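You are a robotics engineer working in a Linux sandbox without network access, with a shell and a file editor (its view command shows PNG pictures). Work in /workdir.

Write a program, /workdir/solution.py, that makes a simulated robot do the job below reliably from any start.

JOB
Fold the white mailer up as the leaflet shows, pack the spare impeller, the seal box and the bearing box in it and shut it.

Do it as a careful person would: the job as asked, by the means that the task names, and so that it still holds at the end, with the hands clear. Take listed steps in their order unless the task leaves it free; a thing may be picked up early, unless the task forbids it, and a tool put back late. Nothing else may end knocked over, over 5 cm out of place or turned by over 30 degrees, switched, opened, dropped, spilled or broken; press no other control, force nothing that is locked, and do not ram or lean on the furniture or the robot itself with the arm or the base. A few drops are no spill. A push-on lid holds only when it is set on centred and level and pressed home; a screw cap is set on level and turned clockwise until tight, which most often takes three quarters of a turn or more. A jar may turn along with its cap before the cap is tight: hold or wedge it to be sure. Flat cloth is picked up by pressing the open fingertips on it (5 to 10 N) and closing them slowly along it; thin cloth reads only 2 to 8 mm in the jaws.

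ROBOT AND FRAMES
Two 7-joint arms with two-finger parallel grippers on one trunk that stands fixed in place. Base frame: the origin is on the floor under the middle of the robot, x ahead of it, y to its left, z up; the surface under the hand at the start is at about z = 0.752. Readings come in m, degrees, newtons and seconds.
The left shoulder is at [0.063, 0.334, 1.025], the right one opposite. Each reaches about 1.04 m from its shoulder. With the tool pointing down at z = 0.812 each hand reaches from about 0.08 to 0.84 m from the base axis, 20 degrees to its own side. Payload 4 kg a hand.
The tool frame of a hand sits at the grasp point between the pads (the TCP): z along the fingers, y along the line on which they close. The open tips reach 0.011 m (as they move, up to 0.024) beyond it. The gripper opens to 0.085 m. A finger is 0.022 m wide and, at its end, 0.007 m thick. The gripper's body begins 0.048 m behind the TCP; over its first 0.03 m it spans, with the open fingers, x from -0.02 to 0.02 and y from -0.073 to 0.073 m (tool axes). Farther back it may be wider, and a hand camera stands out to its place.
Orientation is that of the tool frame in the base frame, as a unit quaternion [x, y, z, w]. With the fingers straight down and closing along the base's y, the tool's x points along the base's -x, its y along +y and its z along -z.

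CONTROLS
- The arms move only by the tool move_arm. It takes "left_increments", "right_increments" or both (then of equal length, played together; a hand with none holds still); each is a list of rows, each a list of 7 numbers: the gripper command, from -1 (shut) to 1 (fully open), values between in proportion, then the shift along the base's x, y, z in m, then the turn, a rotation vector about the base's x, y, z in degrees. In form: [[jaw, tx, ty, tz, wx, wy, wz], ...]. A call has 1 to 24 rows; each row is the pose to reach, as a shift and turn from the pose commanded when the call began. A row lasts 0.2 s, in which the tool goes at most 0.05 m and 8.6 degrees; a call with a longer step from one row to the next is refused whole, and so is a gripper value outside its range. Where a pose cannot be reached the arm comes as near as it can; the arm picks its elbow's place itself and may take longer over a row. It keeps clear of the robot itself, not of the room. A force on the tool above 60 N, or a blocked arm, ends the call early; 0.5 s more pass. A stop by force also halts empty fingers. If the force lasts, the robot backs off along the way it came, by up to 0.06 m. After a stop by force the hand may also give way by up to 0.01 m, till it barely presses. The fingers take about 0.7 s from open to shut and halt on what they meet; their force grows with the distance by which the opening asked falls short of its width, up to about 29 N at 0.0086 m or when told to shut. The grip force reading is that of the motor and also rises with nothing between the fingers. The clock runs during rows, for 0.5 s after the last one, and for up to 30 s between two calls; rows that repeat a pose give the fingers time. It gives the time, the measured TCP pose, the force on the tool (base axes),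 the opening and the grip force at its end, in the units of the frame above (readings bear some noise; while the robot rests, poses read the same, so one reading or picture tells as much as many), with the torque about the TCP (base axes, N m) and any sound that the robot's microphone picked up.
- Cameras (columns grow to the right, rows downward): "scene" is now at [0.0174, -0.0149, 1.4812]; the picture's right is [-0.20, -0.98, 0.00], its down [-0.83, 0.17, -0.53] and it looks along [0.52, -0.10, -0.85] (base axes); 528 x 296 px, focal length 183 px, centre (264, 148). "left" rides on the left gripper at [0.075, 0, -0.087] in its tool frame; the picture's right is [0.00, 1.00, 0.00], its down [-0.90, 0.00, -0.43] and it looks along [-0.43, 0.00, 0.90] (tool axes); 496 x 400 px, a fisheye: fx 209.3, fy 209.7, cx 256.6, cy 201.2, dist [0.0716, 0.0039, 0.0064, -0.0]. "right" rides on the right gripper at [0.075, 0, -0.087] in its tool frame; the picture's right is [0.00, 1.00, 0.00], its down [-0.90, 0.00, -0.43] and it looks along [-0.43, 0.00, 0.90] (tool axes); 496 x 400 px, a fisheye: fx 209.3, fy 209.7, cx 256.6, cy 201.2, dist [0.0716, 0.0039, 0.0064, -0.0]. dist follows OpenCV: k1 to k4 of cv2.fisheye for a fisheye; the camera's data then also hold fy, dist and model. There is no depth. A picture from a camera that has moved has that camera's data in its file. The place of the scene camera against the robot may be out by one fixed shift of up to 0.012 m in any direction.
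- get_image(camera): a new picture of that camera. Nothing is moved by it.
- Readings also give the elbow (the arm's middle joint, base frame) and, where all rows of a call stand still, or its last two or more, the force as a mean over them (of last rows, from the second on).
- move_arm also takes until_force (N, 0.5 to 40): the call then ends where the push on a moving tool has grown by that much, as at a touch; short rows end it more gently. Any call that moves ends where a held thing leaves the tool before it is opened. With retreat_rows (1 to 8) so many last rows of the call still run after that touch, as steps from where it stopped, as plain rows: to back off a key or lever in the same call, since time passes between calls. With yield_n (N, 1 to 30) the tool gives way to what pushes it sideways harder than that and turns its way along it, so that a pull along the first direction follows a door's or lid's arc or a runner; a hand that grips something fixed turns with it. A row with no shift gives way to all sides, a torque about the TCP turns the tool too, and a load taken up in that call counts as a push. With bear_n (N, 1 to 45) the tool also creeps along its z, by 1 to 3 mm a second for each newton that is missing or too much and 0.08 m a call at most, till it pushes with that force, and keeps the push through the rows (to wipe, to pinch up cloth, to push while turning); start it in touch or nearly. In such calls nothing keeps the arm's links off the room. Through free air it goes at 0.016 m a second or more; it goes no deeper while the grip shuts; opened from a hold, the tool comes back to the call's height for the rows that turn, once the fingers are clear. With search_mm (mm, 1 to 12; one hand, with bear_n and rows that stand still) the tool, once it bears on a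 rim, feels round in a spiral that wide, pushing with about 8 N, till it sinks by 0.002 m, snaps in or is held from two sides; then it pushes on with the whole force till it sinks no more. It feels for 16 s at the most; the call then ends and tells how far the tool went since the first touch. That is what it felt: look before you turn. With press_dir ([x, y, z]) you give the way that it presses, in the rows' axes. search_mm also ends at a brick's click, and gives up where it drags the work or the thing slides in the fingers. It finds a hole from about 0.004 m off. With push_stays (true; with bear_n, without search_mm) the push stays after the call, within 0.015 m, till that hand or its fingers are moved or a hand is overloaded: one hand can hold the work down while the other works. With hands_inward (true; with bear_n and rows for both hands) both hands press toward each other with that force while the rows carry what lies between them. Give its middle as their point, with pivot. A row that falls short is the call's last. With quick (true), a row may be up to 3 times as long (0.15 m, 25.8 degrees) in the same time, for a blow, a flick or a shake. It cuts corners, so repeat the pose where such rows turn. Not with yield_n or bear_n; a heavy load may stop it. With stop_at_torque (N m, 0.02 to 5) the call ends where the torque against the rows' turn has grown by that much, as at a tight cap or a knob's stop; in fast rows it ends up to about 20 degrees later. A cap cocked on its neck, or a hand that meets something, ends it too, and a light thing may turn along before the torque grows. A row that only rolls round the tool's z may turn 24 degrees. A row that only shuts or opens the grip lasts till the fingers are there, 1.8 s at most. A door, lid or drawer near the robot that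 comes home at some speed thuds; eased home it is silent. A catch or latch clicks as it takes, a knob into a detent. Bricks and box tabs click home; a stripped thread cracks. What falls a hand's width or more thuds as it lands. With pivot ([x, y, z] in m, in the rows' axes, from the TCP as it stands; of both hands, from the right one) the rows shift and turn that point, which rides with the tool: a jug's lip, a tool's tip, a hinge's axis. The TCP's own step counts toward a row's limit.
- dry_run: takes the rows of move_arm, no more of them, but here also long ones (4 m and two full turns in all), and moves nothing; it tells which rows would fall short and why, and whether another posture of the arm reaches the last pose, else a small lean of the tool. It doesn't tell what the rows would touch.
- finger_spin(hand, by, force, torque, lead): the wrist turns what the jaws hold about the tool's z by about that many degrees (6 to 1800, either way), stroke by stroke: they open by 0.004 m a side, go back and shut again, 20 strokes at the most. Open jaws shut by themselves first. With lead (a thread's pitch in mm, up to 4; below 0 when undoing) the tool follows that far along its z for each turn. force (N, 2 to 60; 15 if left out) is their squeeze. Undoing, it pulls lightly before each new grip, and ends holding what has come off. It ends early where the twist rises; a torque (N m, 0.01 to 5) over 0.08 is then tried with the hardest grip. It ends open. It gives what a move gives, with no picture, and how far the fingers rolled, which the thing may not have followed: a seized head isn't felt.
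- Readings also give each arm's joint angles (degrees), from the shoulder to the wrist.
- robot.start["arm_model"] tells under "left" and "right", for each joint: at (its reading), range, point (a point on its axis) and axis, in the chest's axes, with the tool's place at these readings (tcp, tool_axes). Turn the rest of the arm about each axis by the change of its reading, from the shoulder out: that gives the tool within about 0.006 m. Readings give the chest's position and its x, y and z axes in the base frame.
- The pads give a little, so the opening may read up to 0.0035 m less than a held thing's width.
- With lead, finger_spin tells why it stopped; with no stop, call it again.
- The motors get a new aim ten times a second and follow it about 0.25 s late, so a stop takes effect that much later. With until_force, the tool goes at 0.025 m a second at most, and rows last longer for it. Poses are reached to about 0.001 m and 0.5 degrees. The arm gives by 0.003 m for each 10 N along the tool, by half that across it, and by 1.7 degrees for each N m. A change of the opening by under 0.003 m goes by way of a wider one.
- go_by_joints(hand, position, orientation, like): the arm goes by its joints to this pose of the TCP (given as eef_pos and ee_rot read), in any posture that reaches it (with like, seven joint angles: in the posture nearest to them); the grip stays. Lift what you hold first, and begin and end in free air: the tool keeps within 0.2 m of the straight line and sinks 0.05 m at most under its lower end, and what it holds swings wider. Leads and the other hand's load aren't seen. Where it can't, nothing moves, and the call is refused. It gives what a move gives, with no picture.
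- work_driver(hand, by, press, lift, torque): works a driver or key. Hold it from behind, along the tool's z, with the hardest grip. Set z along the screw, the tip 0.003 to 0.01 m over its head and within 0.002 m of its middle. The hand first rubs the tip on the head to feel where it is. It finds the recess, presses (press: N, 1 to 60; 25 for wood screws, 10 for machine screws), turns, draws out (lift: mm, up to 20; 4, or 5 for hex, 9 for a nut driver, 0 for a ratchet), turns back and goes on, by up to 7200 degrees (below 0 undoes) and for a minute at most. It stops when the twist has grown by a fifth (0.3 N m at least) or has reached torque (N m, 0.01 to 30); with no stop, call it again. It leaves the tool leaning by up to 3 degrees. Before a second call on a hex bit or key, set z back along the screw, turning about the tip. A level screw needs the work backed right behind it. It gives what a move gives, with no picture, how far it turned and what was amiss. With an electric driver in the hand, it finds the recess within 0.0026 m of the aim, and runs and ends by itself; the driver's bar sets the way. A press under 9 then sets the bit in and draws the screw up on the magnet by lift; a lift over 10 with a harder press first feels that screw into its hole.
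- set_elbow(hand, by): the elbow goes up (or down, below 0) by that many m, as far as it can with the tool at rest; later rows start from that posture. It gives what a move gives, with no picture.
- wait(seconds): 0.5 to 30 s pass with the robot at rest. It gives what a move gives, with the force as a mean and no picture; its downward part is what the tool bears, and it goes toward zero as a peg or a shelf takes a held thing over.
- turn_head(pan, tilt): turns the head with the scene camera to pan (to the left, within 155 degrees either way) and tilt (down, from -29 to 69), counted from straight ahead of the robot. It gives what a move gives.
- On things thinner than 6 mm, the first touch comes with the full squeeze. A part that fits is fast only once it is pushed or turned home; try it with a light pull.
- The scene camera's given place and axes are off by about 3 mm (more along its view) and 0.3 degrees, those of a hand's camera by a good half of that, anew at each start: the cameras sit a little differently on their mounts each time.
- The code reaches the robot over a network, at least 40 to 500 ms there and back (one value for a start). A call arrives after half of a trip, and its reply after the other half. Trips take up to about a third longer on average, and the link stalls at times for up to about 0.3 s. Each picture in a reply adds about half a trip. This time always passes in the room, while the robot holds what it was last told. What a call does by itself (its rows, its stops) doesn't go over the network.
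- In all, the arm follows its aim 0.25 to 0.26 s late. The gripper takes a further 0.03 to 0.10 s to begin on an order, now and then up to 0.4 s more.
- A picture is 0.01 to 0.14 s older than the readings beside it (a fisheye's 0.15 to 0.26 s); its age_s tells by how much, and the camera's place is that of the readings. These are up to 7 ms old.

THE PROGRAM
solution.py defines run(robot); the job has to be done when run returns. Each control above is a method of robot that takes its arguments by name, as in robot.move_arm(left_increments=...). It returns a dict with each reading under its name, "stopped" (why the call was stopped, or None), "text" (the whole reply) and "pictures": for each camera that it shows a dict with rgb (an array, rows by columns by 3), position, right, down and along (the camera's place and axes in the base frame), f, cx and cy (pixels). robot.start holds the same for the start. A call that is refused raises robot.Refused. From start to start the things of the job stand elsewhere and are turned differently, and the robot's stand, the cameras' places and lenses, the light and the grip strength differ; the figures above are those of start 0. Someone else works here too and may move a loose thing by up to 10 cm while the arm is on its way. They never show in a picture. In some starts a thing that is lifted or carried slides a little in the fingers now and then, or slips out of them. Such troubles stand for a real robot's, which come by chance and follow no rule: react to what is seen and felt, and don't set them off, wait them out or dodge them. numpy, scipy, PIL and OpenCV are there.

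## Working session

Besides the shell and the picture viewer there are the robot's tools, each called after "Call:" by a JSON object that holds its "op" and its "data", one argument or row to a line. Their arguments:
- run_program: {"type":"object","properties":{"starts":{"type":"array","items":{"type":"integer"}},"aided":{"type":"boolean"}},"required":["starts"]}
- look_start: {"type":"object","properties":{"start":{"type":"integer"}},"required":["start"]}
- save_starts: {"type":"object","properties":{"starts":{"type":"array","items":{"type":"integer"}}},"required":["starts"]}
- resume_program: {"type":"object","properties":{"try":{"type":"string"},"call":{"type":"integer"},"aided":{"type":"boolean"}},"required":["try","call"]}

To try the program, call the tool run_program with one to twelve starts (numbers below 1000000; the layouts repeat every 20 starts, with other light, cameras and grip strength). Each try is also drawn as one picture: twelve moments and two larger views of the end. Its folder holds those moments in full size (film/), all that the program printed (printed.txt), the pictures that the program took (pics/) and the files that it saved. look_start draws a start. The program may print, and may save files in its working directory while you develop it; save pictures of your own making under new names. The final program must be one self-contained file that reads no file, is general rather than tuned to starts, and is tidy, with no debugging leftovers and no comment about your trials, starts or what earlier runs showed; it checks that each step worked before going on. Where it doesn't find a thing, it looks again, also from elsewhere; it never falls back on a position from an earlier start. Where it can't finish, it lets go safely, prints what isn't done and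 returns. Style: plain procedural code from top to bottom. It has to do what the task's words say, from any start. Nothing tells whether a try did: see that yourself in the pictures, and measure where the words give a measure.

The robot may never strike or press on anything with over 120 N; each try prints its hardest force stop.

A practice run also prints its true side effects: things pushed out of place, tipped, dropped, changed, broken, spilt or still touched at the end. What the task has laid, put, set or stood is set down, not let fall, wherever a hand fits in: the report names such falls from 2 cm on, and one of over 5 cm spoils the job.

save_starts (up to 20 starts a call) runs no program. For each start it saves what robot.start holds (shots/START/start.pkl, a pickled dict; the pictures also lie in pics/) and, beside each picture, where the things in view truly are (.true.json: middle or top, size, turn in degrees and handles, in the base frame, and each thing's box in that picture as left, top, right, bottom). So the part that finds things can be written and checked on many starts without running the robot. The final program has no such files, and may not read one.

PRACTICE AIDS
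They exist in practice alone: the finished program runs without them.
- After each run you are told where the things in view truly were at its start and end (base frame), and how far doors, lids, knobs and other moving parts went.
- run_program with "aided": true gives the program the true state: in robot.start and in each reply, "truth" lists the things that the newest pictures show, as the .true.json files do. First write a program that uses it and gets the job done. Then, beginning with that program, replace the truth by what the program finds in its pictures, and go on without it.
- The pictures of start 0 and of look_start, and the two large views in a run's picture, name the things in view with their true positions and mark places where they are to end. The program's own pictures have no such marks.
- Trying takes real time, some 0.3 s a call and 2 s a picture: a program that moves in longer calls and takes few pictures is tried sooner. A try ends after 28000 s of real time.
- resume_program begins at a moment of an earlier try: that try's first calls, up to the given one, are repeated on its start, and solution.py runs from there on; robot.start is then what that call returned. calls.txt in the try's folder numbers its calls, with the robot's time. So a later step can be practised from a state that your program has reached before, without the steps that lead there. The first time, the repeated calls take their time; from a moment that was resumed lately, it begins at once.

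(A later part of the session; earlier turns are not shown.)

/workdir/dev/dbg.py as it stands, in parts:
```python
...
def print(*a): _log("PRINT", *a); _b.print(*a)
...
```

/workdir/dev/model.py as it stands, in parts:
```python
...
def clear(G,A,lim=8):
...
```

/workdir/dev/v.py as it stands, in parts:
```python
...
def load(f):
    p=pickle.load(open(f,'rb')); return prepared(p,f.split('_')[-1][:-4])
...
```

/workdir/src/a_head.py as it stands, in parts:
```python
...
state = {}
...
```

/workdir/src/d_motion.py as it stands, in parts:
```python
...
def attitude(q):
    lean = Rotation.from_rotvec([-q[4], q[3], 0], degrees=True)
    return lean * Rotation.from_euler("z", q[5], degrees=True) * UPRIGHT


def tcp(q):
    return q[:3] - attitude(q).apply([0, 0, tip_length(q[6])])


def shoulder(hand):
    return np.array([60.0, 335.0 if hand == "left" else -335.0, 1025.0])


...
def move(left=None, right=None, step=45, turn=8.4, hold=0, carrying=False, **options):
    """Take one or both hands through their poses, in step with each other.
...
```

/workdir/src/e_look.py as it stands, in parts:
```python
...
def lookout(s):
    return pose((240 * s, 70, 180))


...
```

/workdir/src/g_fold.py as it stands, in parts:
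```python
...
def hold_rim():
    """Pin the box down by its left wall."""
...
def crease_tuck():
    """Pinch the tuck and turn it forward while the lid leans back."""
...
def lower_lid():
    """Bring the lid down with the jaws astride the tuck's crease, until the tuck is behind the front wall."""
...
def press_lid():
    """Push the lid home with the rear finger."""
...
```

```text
start 30: the program ran to its end; ended at 624 s after 345 calls; force stops 0; side effects: none; picture: runs/049_start30/film.png
truly, at the start (base frame, m): white mailer middle [0.38, 0.057, 0.753], turned -81.0 degrees; spare impeller middle [0.453, 0.419, 0.76], turned 121.0 degrees; white mailer inside top [0.384, 0.057, 0.755], turned -81.0 degrees; seal box middle [0.3, -0.147, 0.76], turned -68.0 degrees; bearing box middle [0.473, -0.325, 0.76], turned 37.0 degrees; white mailer right inner wall middle [0.414, -0.152, 0.753], turned to 0.0 degrees (shut 90.0, open 0.0); white mailer right wall top middle [0.408, -0.113, 0.753], turned to 0.0 degrees (shut 90.0, open 0.0); white mailer right back ear middle [0.485, -0.04, 0.753], turned to 0.0 degrees (shut 90.0, open 0.0); white mailer right outer wall middle [0.401, -0.073, 0.753], turned to -0.0 degrees (shut 90.0, open 0.0); white mailer right lid wing middle [0.571, -0.023, 0.753], turned to 0.0 degrees (shut 90.0, open 0.0); white mailer left back ear middle [0.448, 0.182, 0.753], turned to 0.0 degrees (shut 90.0, open 0.0); white mailer left outer wall middle [0.359, 0.186, 0.753], turned to -0.0 degrees (shut 90.0, open 0.0); white mailer left wall top middle [0.352, 0.226, 0.753], turned to 0.0 degrees (shut 90.0, open 0.0); white mailer back wall middle [0.468, 0.071, 0.753], turned to -0.0 degrees (shut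 90.0, open 0.0); white mailer left lid wing middle [0.535, 0.193, 0.753], turned to 0.0 degrees (shut 90.0, open 0.0); white mailer left inner wall middle [0.346, 0.266, 0.753], turned to 0.0 degrees (shut 90.0, open 0.0)
truly, at the end (base frame, m): white mailer middle [0.395, 0.003, 0.753], turned -89.0 degrees; white mailer left wall top middle [0.394, 0.093, 0.828], turned to 90.5 degrees (shut 90.0, open 0.0); white mailer right wall top middle [0.396, -0.087, 0.829], turned to 86.6 degrees (shut 90.0, open 0.0); white mailer left outer wall middle [0.394, 0.096, 0.791], turned to 89.6 degrees (shut 90.0, open 0.0); white mailer right outer wall middle [0.396, -0.091, 0.791], turned to 89.6 degrees (shut 90.0, open 0.0); white mailer right lid wing middle [0.399, -0.079, 0.799], turned to 89.8 degrees (shut 90.0, open 0.0); white mailer right inner wall middle [0.396, -0.084, 0.792], turned to 92.9 degrees (shut 90.0, open 0.0); white mailer left inner wall middle [0.395, 0.089, 0.792], turned to 88.9 degrees (shut 90.0, open 0.0); white mailer lid middle [0.396, 0.003, 0.826], turned to 91.6 degrees (shut 90.0, open 0.0); white mailer tuck flap middle [0.346, 0.002, 0.79], turned to 88.0 degrees (shut 90.0, open 0.0); white mailer front wall middle [0.343, 0.002, 0.791], turned to 89.3 degrees (shut 90.0, open 0.0); leaflet middle [0.805, 0.032, 0.885], turned -89.0 degrees
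truly, parts that move: white mailer right inner wall turns from 90 (shut) to 0 (open) degrees: 0 at the start, 0 to 108.6 on the way, 92.9 at the end; white mailer right wall top turns from 90 (shut) to 0 (open) degrees: 0 at the start, 0 to 94.7 on the way, 86.6 at the end; white mailer right back ear turns from 90 (shut) to 0 (open) degrees: 0 at the start, -27.8 to 152.3 on the way, 89.5 at the end; white mailer right outer wall turns from 90 (shut) to 0 (open) degrees: -0 at the start, -0 to 90.3 on the way, 89.6 at the end; white mailer right lid wing turns from 90 (shut) to 0 (open) degrees: 0 at the start, -1 to 159.2 on the way, 89.8 at the end; white mailer left back ear turns from 90 (shut) to 0 (open) degrees: 0 at the start, -27.8 to 155.3 on the way, 89.5 at the end; white mailer left outer wall turns from 90 (shut) to 0 (open) degrees: -0 at the start, -0.1 to 90.3 on the way, 89.6 at the end; white mailer left wall top turns from 90 (shut) to 0 (open) degrees: 0 at the start, 0 to 95.3 on the way, 90.5 at the end
the mailer is folded, packed and shut

start 33: the program ran to its end; ended at 181 s after 105 calls; force stops 0; side effects: kit mailer is still touched; picture: runs/049_start33/film.png
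truly, at the start (base frame, m): white mailer middle [0.544, -0.063, 0.753], turned -83.0 degrees; spare impeller middle [0.63, 0.398, 0.76], turned -8.0 degrees; white mailer inside top [0.548, -0.063, 0.755], turned -83.0 degrees; seal box middle [0.749, -0.305, 0.76], turned -163.0 degrees; bearing box middle [0.477, -0.266, 0.76], turned -71.0 degrees; white mailer left inner wall middle [0.518, 0.147, 0.753], turned to 0.0 degrees (shut 90.0, open 0.0); white mailer right front ear middle [0.471, -0.186, 0.753], turned to -0.0 degrees (shut 90.0, open 0.0); white mailer right inner wall middle [0.57, -0.274, 0.753], turned to 0.0 degrees (shut 90.0, open 0.0); white mailer left wall top middle [0.523, 0.107, 0.753], turned to 0.0 degrees (shut 90.0, open 0.0); white mailer right wall top middle [0.565, -0.234, 0.753], turned to 0.0 degrees (shut 90.0, open 0.0); white mailer left front ear middle [0.443, 0.038, 0.753], turned to -0.0 degrees (shut 90.0, open 0.0); white mailer left outer wall middle [0.528, 0.067, 0.753], turned to -0.0 degrees (shut 90.0, open 0.0); white mailer right outer wall middle [0.56, -0.193, 0.753], turned to -0.0 degrees (shut 90.0, open 0.0); white mailer left back ear middle [0.617, 0.059, 0.753], turned to 0.0 degrees (shut 90.0, open 0.0); white mailer front wall middle [0.456, -0.074, 0.753], turned to -0.0 degrees (shut 90.0, open 0.0); white mailer right back ear middle [0.644, -0.165, 0.753], turned to 0.0 degrees (shut 90.0, open 0.0)
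truly, at the end (base frame, m): white mailer middle [0.536, -0.007, 0.753], turned -88.0 degrees; spare impeller middle [0.63, 0.398, 0.76], turned -8.0 degrees; white mailer inside top [0.54, -0.007, 0.755], turned -88.0 degrees; seal box middle [0.749, -0.305, 0.76], turned -163.0 degrees; bearing box middle [0.492, -0.391, 0.76], turned -71.0 degrees; white mailer left front ear middle [0.474, 0.104, 0.789], turned to -11.9 degrees (shut 90.0, open 0.0); white mailer left outer wall middle [0.531, 0.124, 0.754], turned to 0.3 degrees (shut 90.0, open 0.0); white mailer front wall middle [0.482, -0.009, 0.791], turned to 87.1 degrees (shut 90.0, open 0.0); white mailer left wall top middle [0.53, 0.165, 0.754], turned to 0.0 degrees (shut 90.0, open 0.0); white mailer left back ear middle [0.617, 0.109, 0.766], turned to 1.3 degrees (shut 90.0, open 0.0); white mailer back wall middle [0.623, -0.004, 0.766], turned to 19.5 degrees (shut 90.0, open 0.0); white mailer left inner wall middle [0.528, 0.205, 0.754], turned to -0.0 degrees (shut 90.0, open 0.0); white mailer right lid wing middle [0.707, -0.11, 0.795], turned to 0.1 degrees (shut 90.0, open 0.0); white mailer right front ear middle [0.481, -0.121, 0.789], turned to -11.8 degrees (shut 90.0, open 0.0); white mailer left lid wing middle [0.7, 0.109, 0.795], turned to 1.3 degrees (shut 90.0, open 0.0); white mailer lid middle [0.705, -0.001, 0.795], turned to -0.1 degrees (shut 90.0, open 0.0)
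truly, parts that move: white mailer left inner wall turns from 90 (shut) to 0 (open) degrees: 0 at the start, -0.1 to 0 on the way, -0 at the end; white mailer right front ear turns from 90 (shut) to 0 (open) degrees: -0 at the start, -25.7 to 0.2 on the way, -11.8 at the end; white mailer right inner wall turns from 90 (shut) to 0 (open) degrees: 0 at the start, 0 to 0 on the way, -0 at the end; white mailer left wall top turns from 90 (shut) to 0 (open) degrees: 0 at the start, -0.1 to 0 on the way, 0 at the end; white mailer right wall top turns from 90 (shut) to 0 (open) degrees: 0 at the start, -0.1 to 0 on the way, -0.1 at the end; white mailer left front ear turns from 90 (shut) to 0 (open) degrees: -0 at the start, -25.7 to -0 on the way, -11.9 at the end; white mailer left outer wall turns from 90 (shut) to 0 (open) degrees: -0 at the start, -0 to 4.2 on the way, 0.3 at the end; white mailer right outer wall turns from 90 (shut) to 0 (open) degrees: -0 at the start, -0 to 0.8 on the way, 0.2 at the end
looking again, because the card is not in the fingers
looking again, because the right hand fell 93 mm short
stopped, because the right hand fell 184 mm short; not done: front and back walls, ears, side walls, packing, wings, lid
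the hands could not be drawn clear, because the right hand fell 174 mm short

start 46: the program ran to its end; ended at 747 s after 378 calls; force stops 0; side effects: none; picture: runs/049_start46/film.png
truly, at the start (base frame, m): white mailer middle [0.564, -0.017, 0.753], turned 110.0 degrees; spare impeller middle [0.407, 0.263, 0.76], turned -16.0 degrees; white mailer inside top [0.56, -0.018, 0.755], turned 110.0 degrees; seal box middle [0.532, -0.24, 0.76], turned -73.0 degrees; bearing box middle [0.368, -0.459, 0.76], turned -179.0 degrees; white mailer left inner wall middle [0.637, -0.216, 0.753], turned to 0.0 degrees (shut 90.0, open 0.0); white mailer right back ear middle [0.443, 0.058, 0.753], turned to 0.0 degrees (shut 90.0, open 0.0); white mailer left lid wing middle [0.438, -0.181, 0.753], turned to 0.0 degrees (shut 90.0, open 0.0); white mailer right outer wall middle [0.518, 0.106, 0.753], turned to -0.0 degrees (shut 90.0, open 0.0); white mailer right wall top middle [0.504, 0.144, 0.753], turned to 0.0 degrees (shut 90.0, open 0.0); white mailer left back ear middle [0.521, -0.153, 0.753], turned to 0.0 degrees (shut 90.0, open 0.0); white mailer left wall top middle [0.624, -0.178, 0.753], turned to 0.0 degrees (shut 90.0, open 0.0); white mailer right inner wall middle [0.49, 0.181, 0.753], turned to 0.0 degrees (shut 90.0, open 0.0); white mailer right lid wing middle [0.361, 0.025, 0.753], turned to 0.0 degrees (shut 90.0, open 0.0); white mailer left outer wall middle [0.609, -0.14, 0.753], turned to -0.0 degrees (shut 90.0, open 0.0); white mailer back wall middle [0.48, -0.048, 0.753], turned to -0.0 degrees (shut 90.0, open 0.0)
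truly, at the end (base frame, m): white mailer left wall top middle [0.453, 0.091, 0.829], turned to 86.7 degrees (shut 90.0, open 0.0); white mailer right wall top middle [0.438, -0.088, 0.829], turned to 86.6 degrees (shut 90.0, open 0.0); white mailer right outer wall middle [0.438, -0.092, 0.791], turned to 89.6 degrees (shut 90.0, open 0.0); white mailer left outer wall middle [0.454, 0.095, 0.791], turned to 89.6 degrees (shut 90.0, open 0.0); white mailer right lid wing middle [0.441, -0.081, 0.799], turned to 89.2 degrees (shut 90.0, open 0.0); white mailer right inner wall middle [0.438, -0.085, 0.792], turned to 92.9 degrees (shut 90.0, open 0.0); white mailer left inner wall middle [0.453, 0.087, 0.792], turned to 92.8 degrees (shut 90.0, open 0.0); white mailer lid middle [0.446, 0.001, 0.826], turned to 91.6 degrees (shut 90.0, open 0.0); white mailer back wall middle [0.496, -0.003, 0.791], turned to 91.0 degrees (shut 90.0, open 0.0); white mailer tuck flap middle [0.397, 0.006, 0.79], turned to 88.0 degrees (shut 90.0, open 0.0); white mailer front wall middle [0.394, 0.006, 0.791], turned to 89.3 degrees (shut 90.0, open 0.0); leaflet middle [0.858, -0.047, 0.885], turned -88.0 degrees
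truly, parts that move: white mailer left inner wall turns from 90 (shut) to 0 (open) degrees: 0 at the start, 0 to 109.9 on the way, 92.8 at the end; white mailer right back ear turns from 90 (shut) to 0 (open) degrees: 0 at the start, -26.8 to 155.4 on the way, 89.5 at the end; white mailer left lid wing turns from 90 (shut) to 0 (open) degrees: 0 at the start, -0.6 to 159 on the way, 90.2 at the end; white mailer right outer wall turns from 90 (shut) to 0 (open) degrees: -0 at the start, -0 to 90.3 on the way, 89.6 at the end; white mailer right wall top turns from 90 (shut) to 0 (open) degrees: 0 at the start, 0 to 92.9 on the way, 86.6 at the end; white mailer left back ear turns from 90 (shut) to 0 (open) degrees: 0 at the start, -26.8 to 155.2 on the way, 89.5 at the end; white mailer left wall top turns from 90 (shut) to 0 (open) degrees: 0 at the start, 0 to 92.6 on the way, 86.7 at the end; white mailer right inner wall turns from 90 (shut) to 0 (open) degrees: 0 at the start, 0 to 109 on the way, 92.9 at the end
the mailer is folded, packed and shut

start 49: the program ran to its end; ended at 774 s after 364 calls; force stops 0; side effects: none; picture: runs/049_start49/film.png
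truly, at the start (base frame, m): white mailer middle [0.511, -0.027, 0.753], turned -113.0 degrees; spare impeller middle [0.512, 0.314, 0.76], turned 11.0 degrees; white mailer inside top [0.515, -0.028, 0.755], turned -113.0 degrees; seal box middle [0.674, -0.404, 0.76], turned 154.0 degrees; bearing box middle [0.405, -0.321, 0.76], turned 145.0 degrees; white mailer left wall top middle [0.578, 0.132, 0.753], turned to 0.0 degrees (shut 90.0, open 0.0); white mailer left outer wall middle [0.562, 0.094, 0.753], turned to -0.0 degrees (shut 90.0, open 0.0); white mailer left front ear middle [0.474, 0.111, 0.753], turned to -0.0 degrees (shut 90.0, open 0.0); white mailer left inner wall middle [0.593, 0.168, 0.753], turned to 0.0 degrees (shut 90.0, open 0.0); white mailer right inner wall middle [0.429, -0.222, 0.753], turned to 0.0 degrees (shut 90.0, open 0.0); white mailer right wall top middle [0.445, -0.185, 0.753], turned to 0.0 degrees (shut 90.0, open 0.0); white mailer right outer wall middle [0.461, -0.148, 0.753], turned to -0.0 degrees (shut 90.0, open 0.0); white mailer right back ear middle [0.548, -0.165, 0.753], turned to 0.0 degrees (shut 90.0, open 0.0); white mailer left back ear middle [0.636, 0.043, 0.753], turned to 0.0 degrees (shut 90.0, open 0.0); white mailer front wall middle [0.43, 0.007, 0.753], turned to -0.0 degrees (shut 90.0, open 0.0); white mailer right lid wing middle [0.631, -0.196, 0.753], turned to 0.0 degrees (shut 90.0, open 0.0)
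truly, at the end (base frame, m): white mailer middle [0.44, 0.002, 0.753], turned -91.0 degrees; white mailer right wall top middle [0.439, -0.088, 0.829], turned to 79.5 degrees (shut 90.0, open 0.0); white mailer left wall top middle [0.441, 0.092, 0.829], turned to 82.1 degrees (shut 90.0, open 0.0); white mailer right outer wall middle [0.439, -0.091, 0.791], turned to 89.7 degrees (shut 90.0, open 0.0); white mailer right lid wing middle [0.442, -0.08, 0.799], turned to 89.9 degrees (shut 90.0, open 0.0); white mailer left outer wall middle [0.441, 0.096, 0.791], turned to 89.7 degrees (shut 90.0, open 0.0); white mailer right inner wall middle [0.439, -0.084, 0.793], turned to 99.9 degrees (shut 90.0, open 0.0); white mailer left inner wall middle [0.441, 0.089, 0.793], turned to 97.3 degrees (shut 90.0, open 0.0); white mailer lid middle [0.44, 0.002, 0.826], turned to 91.6 degrees (shut 90.0, open 0.0); white mailer back wall middle [0.491, 0.001, 0.791], turned to 91.0 degrees (shut 90.0, open 0.0); white mailer tuck flap middle [0.391, 0.003, 0.79], turned to 88.0 degrees (shut 90.0, open 0.0); white mailer front wall middle [0.388, 0.003, 0.791], turned to 89.3 degrees (shut 90.0, open 0.0)
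truly, parts that move: white mailer left wall top turns from 90 (shut) to 0 (open) degrees: 0 at the start, 0 to 85.5 on the way, 82.1 at the end; white mailer left outer wall turns from 90 (shut) to 0 (open) degrees: -0 at the start, -0.1 to 90.3 on the way, 89.7 at the end; white mailer left front ear turns from 90 (shut) to 0 (open) degrees: -0 at the start, -26.2 to 155.5 on the way, 89.5 at the end; white mailer left inner wall turns from 90 (shut) to 0 (open) degrees: 0 at the start, 0 to 110.9 on the way, 97.3 at the end; white mailer right inner wall turns from 90 (shut) to 0 (open) degrees: 0 at the start, 0 to 108.5 on the way, 99.9 at the end; white mailer right wall top turns from 90 (shut) to 0 (open) degrees: 0 at the start, 0 to 83.6 on the way, 79.5 at the end; white mailer right outer wall turns from 90 (shut) to 0 (open) degrees: -0 at the start, -0 to 90.3 on the way, 89.7 at the end; white mailer right back ear turns from 90 (shut) to 0 (open) degrees: 0 at the start, -23.6 to 151.3 on the way, 89.5 at the end
looking again, because the seal box is not in the middle of the fingers
the mailer is folded, packed and shut
```

```bash
cd /workdir && sed -n '/== fold_back/,$p' runs/049_start33/log.txt | grep -v get_image | sed 's/STOP stopped in row/STOP/; s/; the commanded.*//' | cut -c1-210 | head -70
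```

```text
== fold_back() @75 fw=87 lfe=-12 rfe=-12
#76 129s fold_back:1041  L(-59,105,11)F(0,0,-0) R(45,-52,45)F(-0,1,-0)g40.2
#77 130s fold_back:1043  L(-59,106,7)F(-3,-7,20)
#78 132s fold_back:1044  L(-59,106,7)F(-4,-8,23) R(44,-52,46)F(-0,0,-0)g3.1 | fw=90
#79 135s fold_back:1045  L(-58,108,7)F(-3,-4,21) R(45,31,135)F(-1,-1,-0) | bw=7 fw=85 lbe=1 llw=1 low=1 lid=1 mai=(6,5,8)y2t7 STOP 13 (right hand): the held thing left the tool
#80 136s fold_back:1045  L(-58,108,7)F(-2,-4,20) R(44,32,135)F(-0,0,0)
#81 138s fold_back:1046  L(-58,108,7)F(-2,-4,20) R(45,-28,97)F(0,0,-0)
PRINT looking again, because the card is not in the fingers
== withdraw() @81 fw=85 lbe=1 lfe=-12 low=1 rfe=-12 llw=1 bw=7 lid=1
#82 139s withdraw:1286 wait L(-58,108,7)F(-3,-4,21)
#83 142s withdraw:1300  L(-58,108,7)F(-3,-3,20) R(241,71,164)F(-0,-0,0)
#84 146s withdraw:1300  L(-242,70,135)F(0,-0,-0)
#85 147s look:661  L(-239,67,180)F(-0,0,-0) R(239,70,180)F(0,1,-1)
#86 148s look:663 J L(-240,70,180)F(0,-1,-0)
#87 149s look:663 J R(240,70,180)F(1,1,-1)
   FIT (536.0,-3.9,-88.6) err(-1.0,0.1,0.4) 719 0.90 front=90 back=0 | all 207 645 645 177 197
== fold_back() @89 fw=85 lbe=1 lfe=-12 low=1 rfe=-12 llw=1 bw=7 lid=1
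#90 154s fold_back:1041  L(-60,106,12)F(-0,-0,-0) R(45,-50,45)F(-1,1,-0)g39.6
#91 155s fold_back:1043  L(-60,106,7)F(-4,-5,20)
#92 157s fold_back:1044  L(-60,106,7)F(-4,-6,22) R(45,-51,46)F(0,2,-0)g2.6 | fw=83
#93 160s fold_back:1045  L(-59,107,10)F(-3,-4,23) R(47,31,134)F(4,-2,-4)g3.2 | bw=59 fw=54 lid=8 mai=(3,35,59)y2t66
#94 162s fold_back:1046  L(-60,107,8)F(-3,-6,21) R(44,-25,96)F(-1,5,-5)g3.2 | bw=35 fw=66 lid=1 mai=(0,10,34)y-0t36
#95 163s fold_back:1048  L(-75,116,28)F(1,0,0) | bw=30 fw=70 lid=2 mai=(-1,7,37)y2t34
#96 165s fold_back:1049  L(-131,41,150)F(1,0,0) | fw=71 mai=(-1,8,37)y2t33
#97 167s fold_back:1050  L(-100,-1,130)F(-0,1,-1) R(45,-52,47)F(-1,0,1)g2.8 | bw=21 fw=83 mai=(1,-1,8)y1t7
#98 169s fold_back:1051  L(-55,-10,13)F(-0,0,4) | fw=85 mai=(1,-1,8)y1t5
#99 171s fold_back:1052  L(-53,-10,7)F(-1,-2,18) R(45,-52,43)F(-2,2,-8)g3.2 | fw=90 lbe=2 low=4 mai=(2,-1,8)y1t4
#100 173s fold_back:1053  L(-54,-10,5)F(-2,-4,19) R(45,-52,47)F(-1,-0,1)g29.8 | bw=20 fw=87 lbe=1 low=0 mai=(3,-1,1)y1
#101 177s fold_back:1054  L(-54,-10,5)F(-3,-3,20) R(200,238,74)F(-1,-0,-0) | lid=0 mai=(3,-0,1)y1
PRINT looking again, because the right hand fell 93 mm short
== withdraw() @101 fw=87 lbe=1 lfe=-12 rfe=-12 llw=1 bw=20
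#102 178s withdraw:1286 wait L(-54,-10,5)F(-2,-4,19)
#103 179s withdraw:1300  L(-54,-10,5)F(-3,-3,19) R(210,238,81)F(0,-1,0)
PRINT stopped, because the right hand fell 184 mm short; not done: front and back walls, ears, side walls, packing, wings, lid
== withdraw() @103 fw=87 lbe=1 lfe=-12 rfe=-12 llw=1 bw=20
#104 180s withdraw:1286 wait L(-54,-10,5)F(-2,-4,20)
#105 181s withdraw:1300  L(-54,-10,5)F(-1,-3,19) R(227,235,98)F(0,0,0)
PRINT the hands could not be drawn clear, because the right hand fell 174 mm short
== END fw=87 lbe=1 lfe=-12 rfe=-12 llw=1 bw=20
```

```bash
cd /workdir && sed -n '/== fold_back/,/release/p' runs/049_start32/log.txt | cut -c1-160 | head -14; echo; awk '$1>=56' runs/049_start33/joints.txt | cut -c1-120 | head -50
```

```text
== fold_back() @75 fw=88 lfe=-16 rfe=-16 row=1
#76 149s fold_back:1041  L(-61,107,13)F(-1,0,-0) R(45,-53,47)F(1,-1,1)g40.7
#77 150s fold_back:1043  L(-60,107,7)F(-4,-7,20)
#78 152s fold_back:1044  L(-60,107,7)F(-3,-7,22) R(46,-52,48)F(1,-1,0)g2.6 | fw=90
#79 155s fold_back:1045  L(-60,108,7)F(-4,-6,21) R(48,30,134)F(6,-1,-1)g3.0 | bw=61 fw=59 lbe=1 llw=1 low=1 lid=1 row=0 mai=(3,30,49)y2t61
#80 157s fold_back:1046  L(-60,108,7)F(-3,-6,21) R(47,-26,97)F(2,1,-1)g3.0 | bw=29 fw=74 mai=(1,8,27)y0t29
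#81 158s fold_back:1048  L(-76,115,29)F(-1,0,-1) | fw=75 mai=(-1,6,27)y1t29
#82 161s fold_back:1049  L(-129,42,149)F(-0,-0,1) | bw=28
#83 164s fold_back:1050  L(-98,2,129)F(0,-0,1) R(44,-51,48)F(3,-0,5)g2.7 | bw=21 fw=90 low=0 mai=(-3,1,1)y0
#84 167s fold_back:1051  L(-54,-8,9)F(-1,-0,-0) R(44,-50,48)F(-1,-1,5)g2.7 | mai=(-3,2,2)y0
#85 168s fold_back:1052  L(-55,-8,5)F(-4,-5,19) R(44,-50,48)F(-0,0,4)g2.7 | mai=(-3,2,1)y0
#86 170s fold_back:1053  L(-55,-8,5)F(-4,-5,21) R(44,-50,47)F(1,-0,1)g30.1 | fw=88
#87 175s fold_back:1054  L(-55,-8,5)F(-3,-4,19) R(125,248,20)F(-1,0,-1) | lid=0
#88 176s fold_back:1056  L(-55,-8,5)F(-3,-4,20) R(66,255,21)F(0,1,-0)

56 look:663 (-16,46,-53,71,36,80,145) (-16,46,-53,71,36,79,146)
59 fold_front:1001 (16,48,-43,104,45,46,98) (-4,74,-56,58,23,71,147)
60 fold_front:1003 (16,48,-43,104,45,46,98) (-4,75,-56,58,23,71,148)
61 fold_front:1006 (16,49,-42,104,46,45,98) (-4,75,-56,58,23,71,148)
62 fold_front:1007 (16,50,-43,103,45,47,100) (-4,75,-56,58,23,71,148)
63 fold_front:1009 (12,46,-47,96,40,56,107) (-4,75,-56,58,23,70,148)
64 fold_front:1010 (-0,44,-49,105,45,38,109) (-4,75,-56,58,23,70,148)
65 fold_front:1016 (-8,47,-49,107,49,26,113) (-4,75,-56,58,23,70,148)
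66 fold_front:1017 (-8,49,-48,106,50,26,115) (-4,75,-56,58,23,70,148)
67 fold_front:1018 (-8,49,-48,105,50,26,115) (-4,75,-56,58,23,70,148)
68 fold_front:1019 (6,45,-48,101,43,46,108) (-4,75,-56,58,23,70,148)
69 fold_front:1020 (6,45,-48,101,43,46,108) (-4,74,-56,59,23,72,147)
70 fold_front:1021 (-16,46,-53,72,36,79,146) (-15,46,-50,71,34,79,147)
71 look:661 (-16,46,-53,72,36,79,146) (-15,46,-50,71,34,79,147)
72 look:663 (-16,46,-53,72,36,79,146) (-15,46,-50,71,34,79,147)
73 look:663 (-16,46,-53,72,36,79,146) (-16,46,-52,71,35,80,146)
76 fold_back:1041 (0,73,-37,44,8,76,73) (11,43,-29,98,17,39,45)
77 fold_back:1043 (0,74,-37,44,8,76,74) (11,43,-29,98,17,39,45)
78 fold_back:1044 (0,74,-37,44,8,76,74) (11,42,-29,97,17,39,45)
79 fold_back:1045 (0,74,-37,44,8,76,74) (14,70,-32,23,7,111,59)
80 fold_back:1045 (0,74,-37,44,8,76,74) (14,70,-32,23,7,111,59)
81 fold_back:1046 (0,74,-37,44,8,76,74) (7,49,-33,74,9,68,54)
82 withdraw:1286 (0,74,-37,44,8,76,74) (7,49,-33,74,9,68,54)
83 withdraw:1300 (0,74,-37,44,8,76,74) (-16,46,-51,73,35,76,145)
84 withdraw:1300 (-15,48,-49,74,36,73,147) (-16,46,-51,73,35,76,145)
85 look:661 (-14,46,-50,70,34,79,148) (-15,45,-51,71,34,78,145)
86 look:663 (-14,46,-50,69,34,79,148) (-15,45,-51,71,34,78,145)
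87 look:663 (-14,46,-50,69,34,79,148) (-16,46,-53,71,36,79,144)
90 fold_back:1041 (-0,72,-36,47,6,74,72) (8,43,-30,96,17,40,48)
91 fold_back:1043 (-0,72,-36,47,6,74,72) (8,43,-30,96,17,40,48)
92 fold_back:1044 (-0,72,-36,46,6,74,72) (8,43,-30,97,18,40,48)
93 fold_back:1045 (-0,72,-36,46,6,74,72) (16,74,-33,15,10,117,61)
94 fold_back:1046 (-0,72,-36,46,6,74,72) (6,50,-35,73,12,69,55)
95 fold_back:1048 (-1,72,-36,44,6,78,72) (6,51,-35,72,11,70,56)
96 fold_back:1049 (-26,49,-55,86,12,52,113) (6,51,-35,72,11,70,56)
97 fold_back:1050 (-25,43,-60,104,32,34,134) (8,43,-31,97,18,40,48)
98 fold_back:1051 (-8,50,-40,109,42,13,122) (9,43,-30,97,18,41,47)
99 fold_back:1052 (-7,51,-40,109,43,12,122) (9,43,-30,97,19,41,47)
100 fold_back:1053 (-7,51,-39,109,43,12,122) (8,43,-31,96,18,41,48)
101 fold_back:1054 (-7,51,-39,109,43,12,122) (-10,90,-69,2,19,97,170)
102 withdraw:1286 (-7,51,-39,109,43,12,122) (-10,90,-69,2,19,97,170)
103 withdraw:1300 (-7,51,-39,109,43,12,122) (-11,89,-69,2,19,98,169)
104 withdraw:1286 (-7,51,-39,109,43,12,122) (-11,89,-69,2,19,98,169)
105 withdraw:1300 (-7,51,-39,109,43,12,122) (-12,88,-69,1,19,100,170)
```

```bash
cd /workdir && cat > dev/reach.py <<'E'
import sys, numpy as np
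src=''.join(open(f'/workdir/src/{f}').read() for f in sorted(__import__('os').listdir('/workdir/src')) if f[0] in 'abcdefg' and f.endswith('.py'))
exec(src)
rec={}
def send(rows, options):
    f=sys._getframe(1)
    while f.f_code.co_name in ('move','move_one','move_pair','press','pinch','release'): f=f.f_back
    for r in rows:
        for h,q in r.items():
            d=np.linalg.norm(tcp(q)-attitude(q).apply([0,0,309.5])-shoulder(h))
            k=(f.f_code.co_name,f.f_lineno,h); a=rec.get(k,(999,0)); rec[k]=(min(a[0],d),max(a[1],d)); state[h]=q
check_pinch=lambda h:None; pause=lambda s:None; force=lambda h:np.array([0,-5,0]); measured=lambda h,g:state[h]; tips_at=lambda h:np.array([0,0,8 if state.get('z',0)==0 else 77])
for x in map(float,sys.argv[1:]):
    rec.clear(); state.update(box=np.array([x,0,-90.]),adrift=set(),folds={},z=0); state['left']=lookout(-1); state['right']=lookout(1)
    def home(): move(left=lookout(-1),right=lookout(1))
    for f,a in [(fold_front,()),(fold_back,()),(fold_ears,(1,)),(fold_ears,(-1,)),(fold_side,(1,)),(fold_side,(-1,)),(fold_wing,(1,)),(fold_wing,(-1,))]: f(*a); home()
    state['z']=1; hold_rim(); crease_tuck(); lower_lid(); press_lid(); home()
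    print(x,[(k[0],k[1],k[2][0],int(v[0]),int(v[1])) for k,v in rec.items() if v[1]>712 or v[0]<275])
E
python3 dev/reach.py 385 490 545; python3 - <<'E'
import pickle,glob,numpy as np
for d in sorted(glob.glob('/workdir/shots/*/start.pkl'))[:20]:
    s=pickle.load(open(d,'rb')); print(d.split('/')[-2],np.round(s['chest position'],3), end=' | ')
E
for d in runs/049_start{49,32,24,30,28}; do echo; echo $d; grep -A1 "g[0-9.]* R([-0-9,]*,7[0-9])F\|L([-0-9,]*,7[0-9])F" $d/log.txt | grep "fold_side:11[67]" | grep "wt=" | cut -c1-150 | tail -6; done
```

```text
385.0 [('fold_ears', 1098, 'r', 247, 435), ('fold_ears', 1098, 'l', 247, 435), ('crease_tuck', 1222, 'r', 268, 503), ('crease_tuck', 1223, 'r', 269, 297)]
490.0 []
545.0 [('fold_back', 1045, 'r', 520, 735), ('fold_back', 1054, 'r', 509, 746), ('fold_back', 1056, 'r', 738, 740), ('fold_back', 1057, 'r', 725, 741), ('fold_back', 1060, 'r', 610, 715), ('lower_lid', 1245, 'r', 653, 728), ('lower_lid', 1246, 'r', 599, 725)]
0 [0.    0.    1.025] | 1 [-0.     0.     1.025] | 10 [-0.    -0.     1.025] | 11 [0.    0.    1.025] | 12 [-0.     0.     1.025] | 13 [ 0.    -0.     1.025] | 14 [-0.    -0.     1.025] | 15 [0.    0.    1.025] | 16 [-0.    -0.     1.025] | 17 [0.    0.    1.025] | 18 [-0.     0.     1.025] | 19 [-0.    -0.     1.025] | 2 [-0.     0.     1.025] | 3 [-0.    -0.     1.025] | 4 [-0.    -0.     1.025] | 5 [0.    0.    1.025] | 6 [-0.    -0.     1.025] | 7 [0.    0.    1.025] | 8 [0.    0.    1.025] | 9 [0.    0.    1.025] | 
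runs/049_start49
#163 370s fold_side:1165  L(-25,-52,45)F(-1,2,-4)g2.6 R(87,-5,79)F(3,-5,13) | fw=90 rbe=91 riw=99 rwt=81 mai=(-0,-0,2)y-0 TEXT ['heard: click']
#164 372s fold_side:1166  R(200,-43,172)F(-1,0,-0) | fw=89 rwt=80 mai=(1,-0,2)y-0t1
#192 424s fold_side:1165  L(-87,-6,79)F(-3,-3,15) R(25,-51,46)F(1,-1,-5)g3.0 | lbe=90 liw=97 lwt=82 mai=(-1,1,2)y-0

runs/049_start32
#192 402s fold_side:1166  L(-197,-42,170)F(0,0,0) | lwt=83 mai=(-2,0,2)y0

runs/049_start24
#176 380s fold_side:1165  L(-25,-52,45)F(-1,2,-3)g3.2 R(87,-5,79)F(3,-4,10) | fw=90 rbe=90 riw=96 rwt=84 mai=(0,-1,2)y-0
#204 430s fold_side:1165  L(-88,-5,79)F(-2,-2,10) | lbe=90 liw=97 lwt=82 mai=(-1,0,1)y-1

runs/049_start30
#198 366s fold_side:1165  L(-88,-6,78)F(-1,-1,13) | lbe=90 liw=89 lwt=91 mai=(0,-1,1)y-0

runs/049_start28
#175 326s fold_side:1165  L(-25,-51,45)F(-2,0,-3)g3.1 R(88,-5,79)F(2,-4,13) | rbe=90 riw=90 rwt=90 mai=(-1,0,2)y-1
#176 328s fold_side:1166  R(199,-41,171)F(-0,1,0) | rwt=89 mai=(-1,0,3)y0t1
#203 370s fold_side:1165  L(-88,-6,79)F(-1,-2,12) R(25,-52,46)F(-1,0,4)g3.1 | lbe=90 liw=96 lwt=84 mai=(-1,-1,1)y0
```

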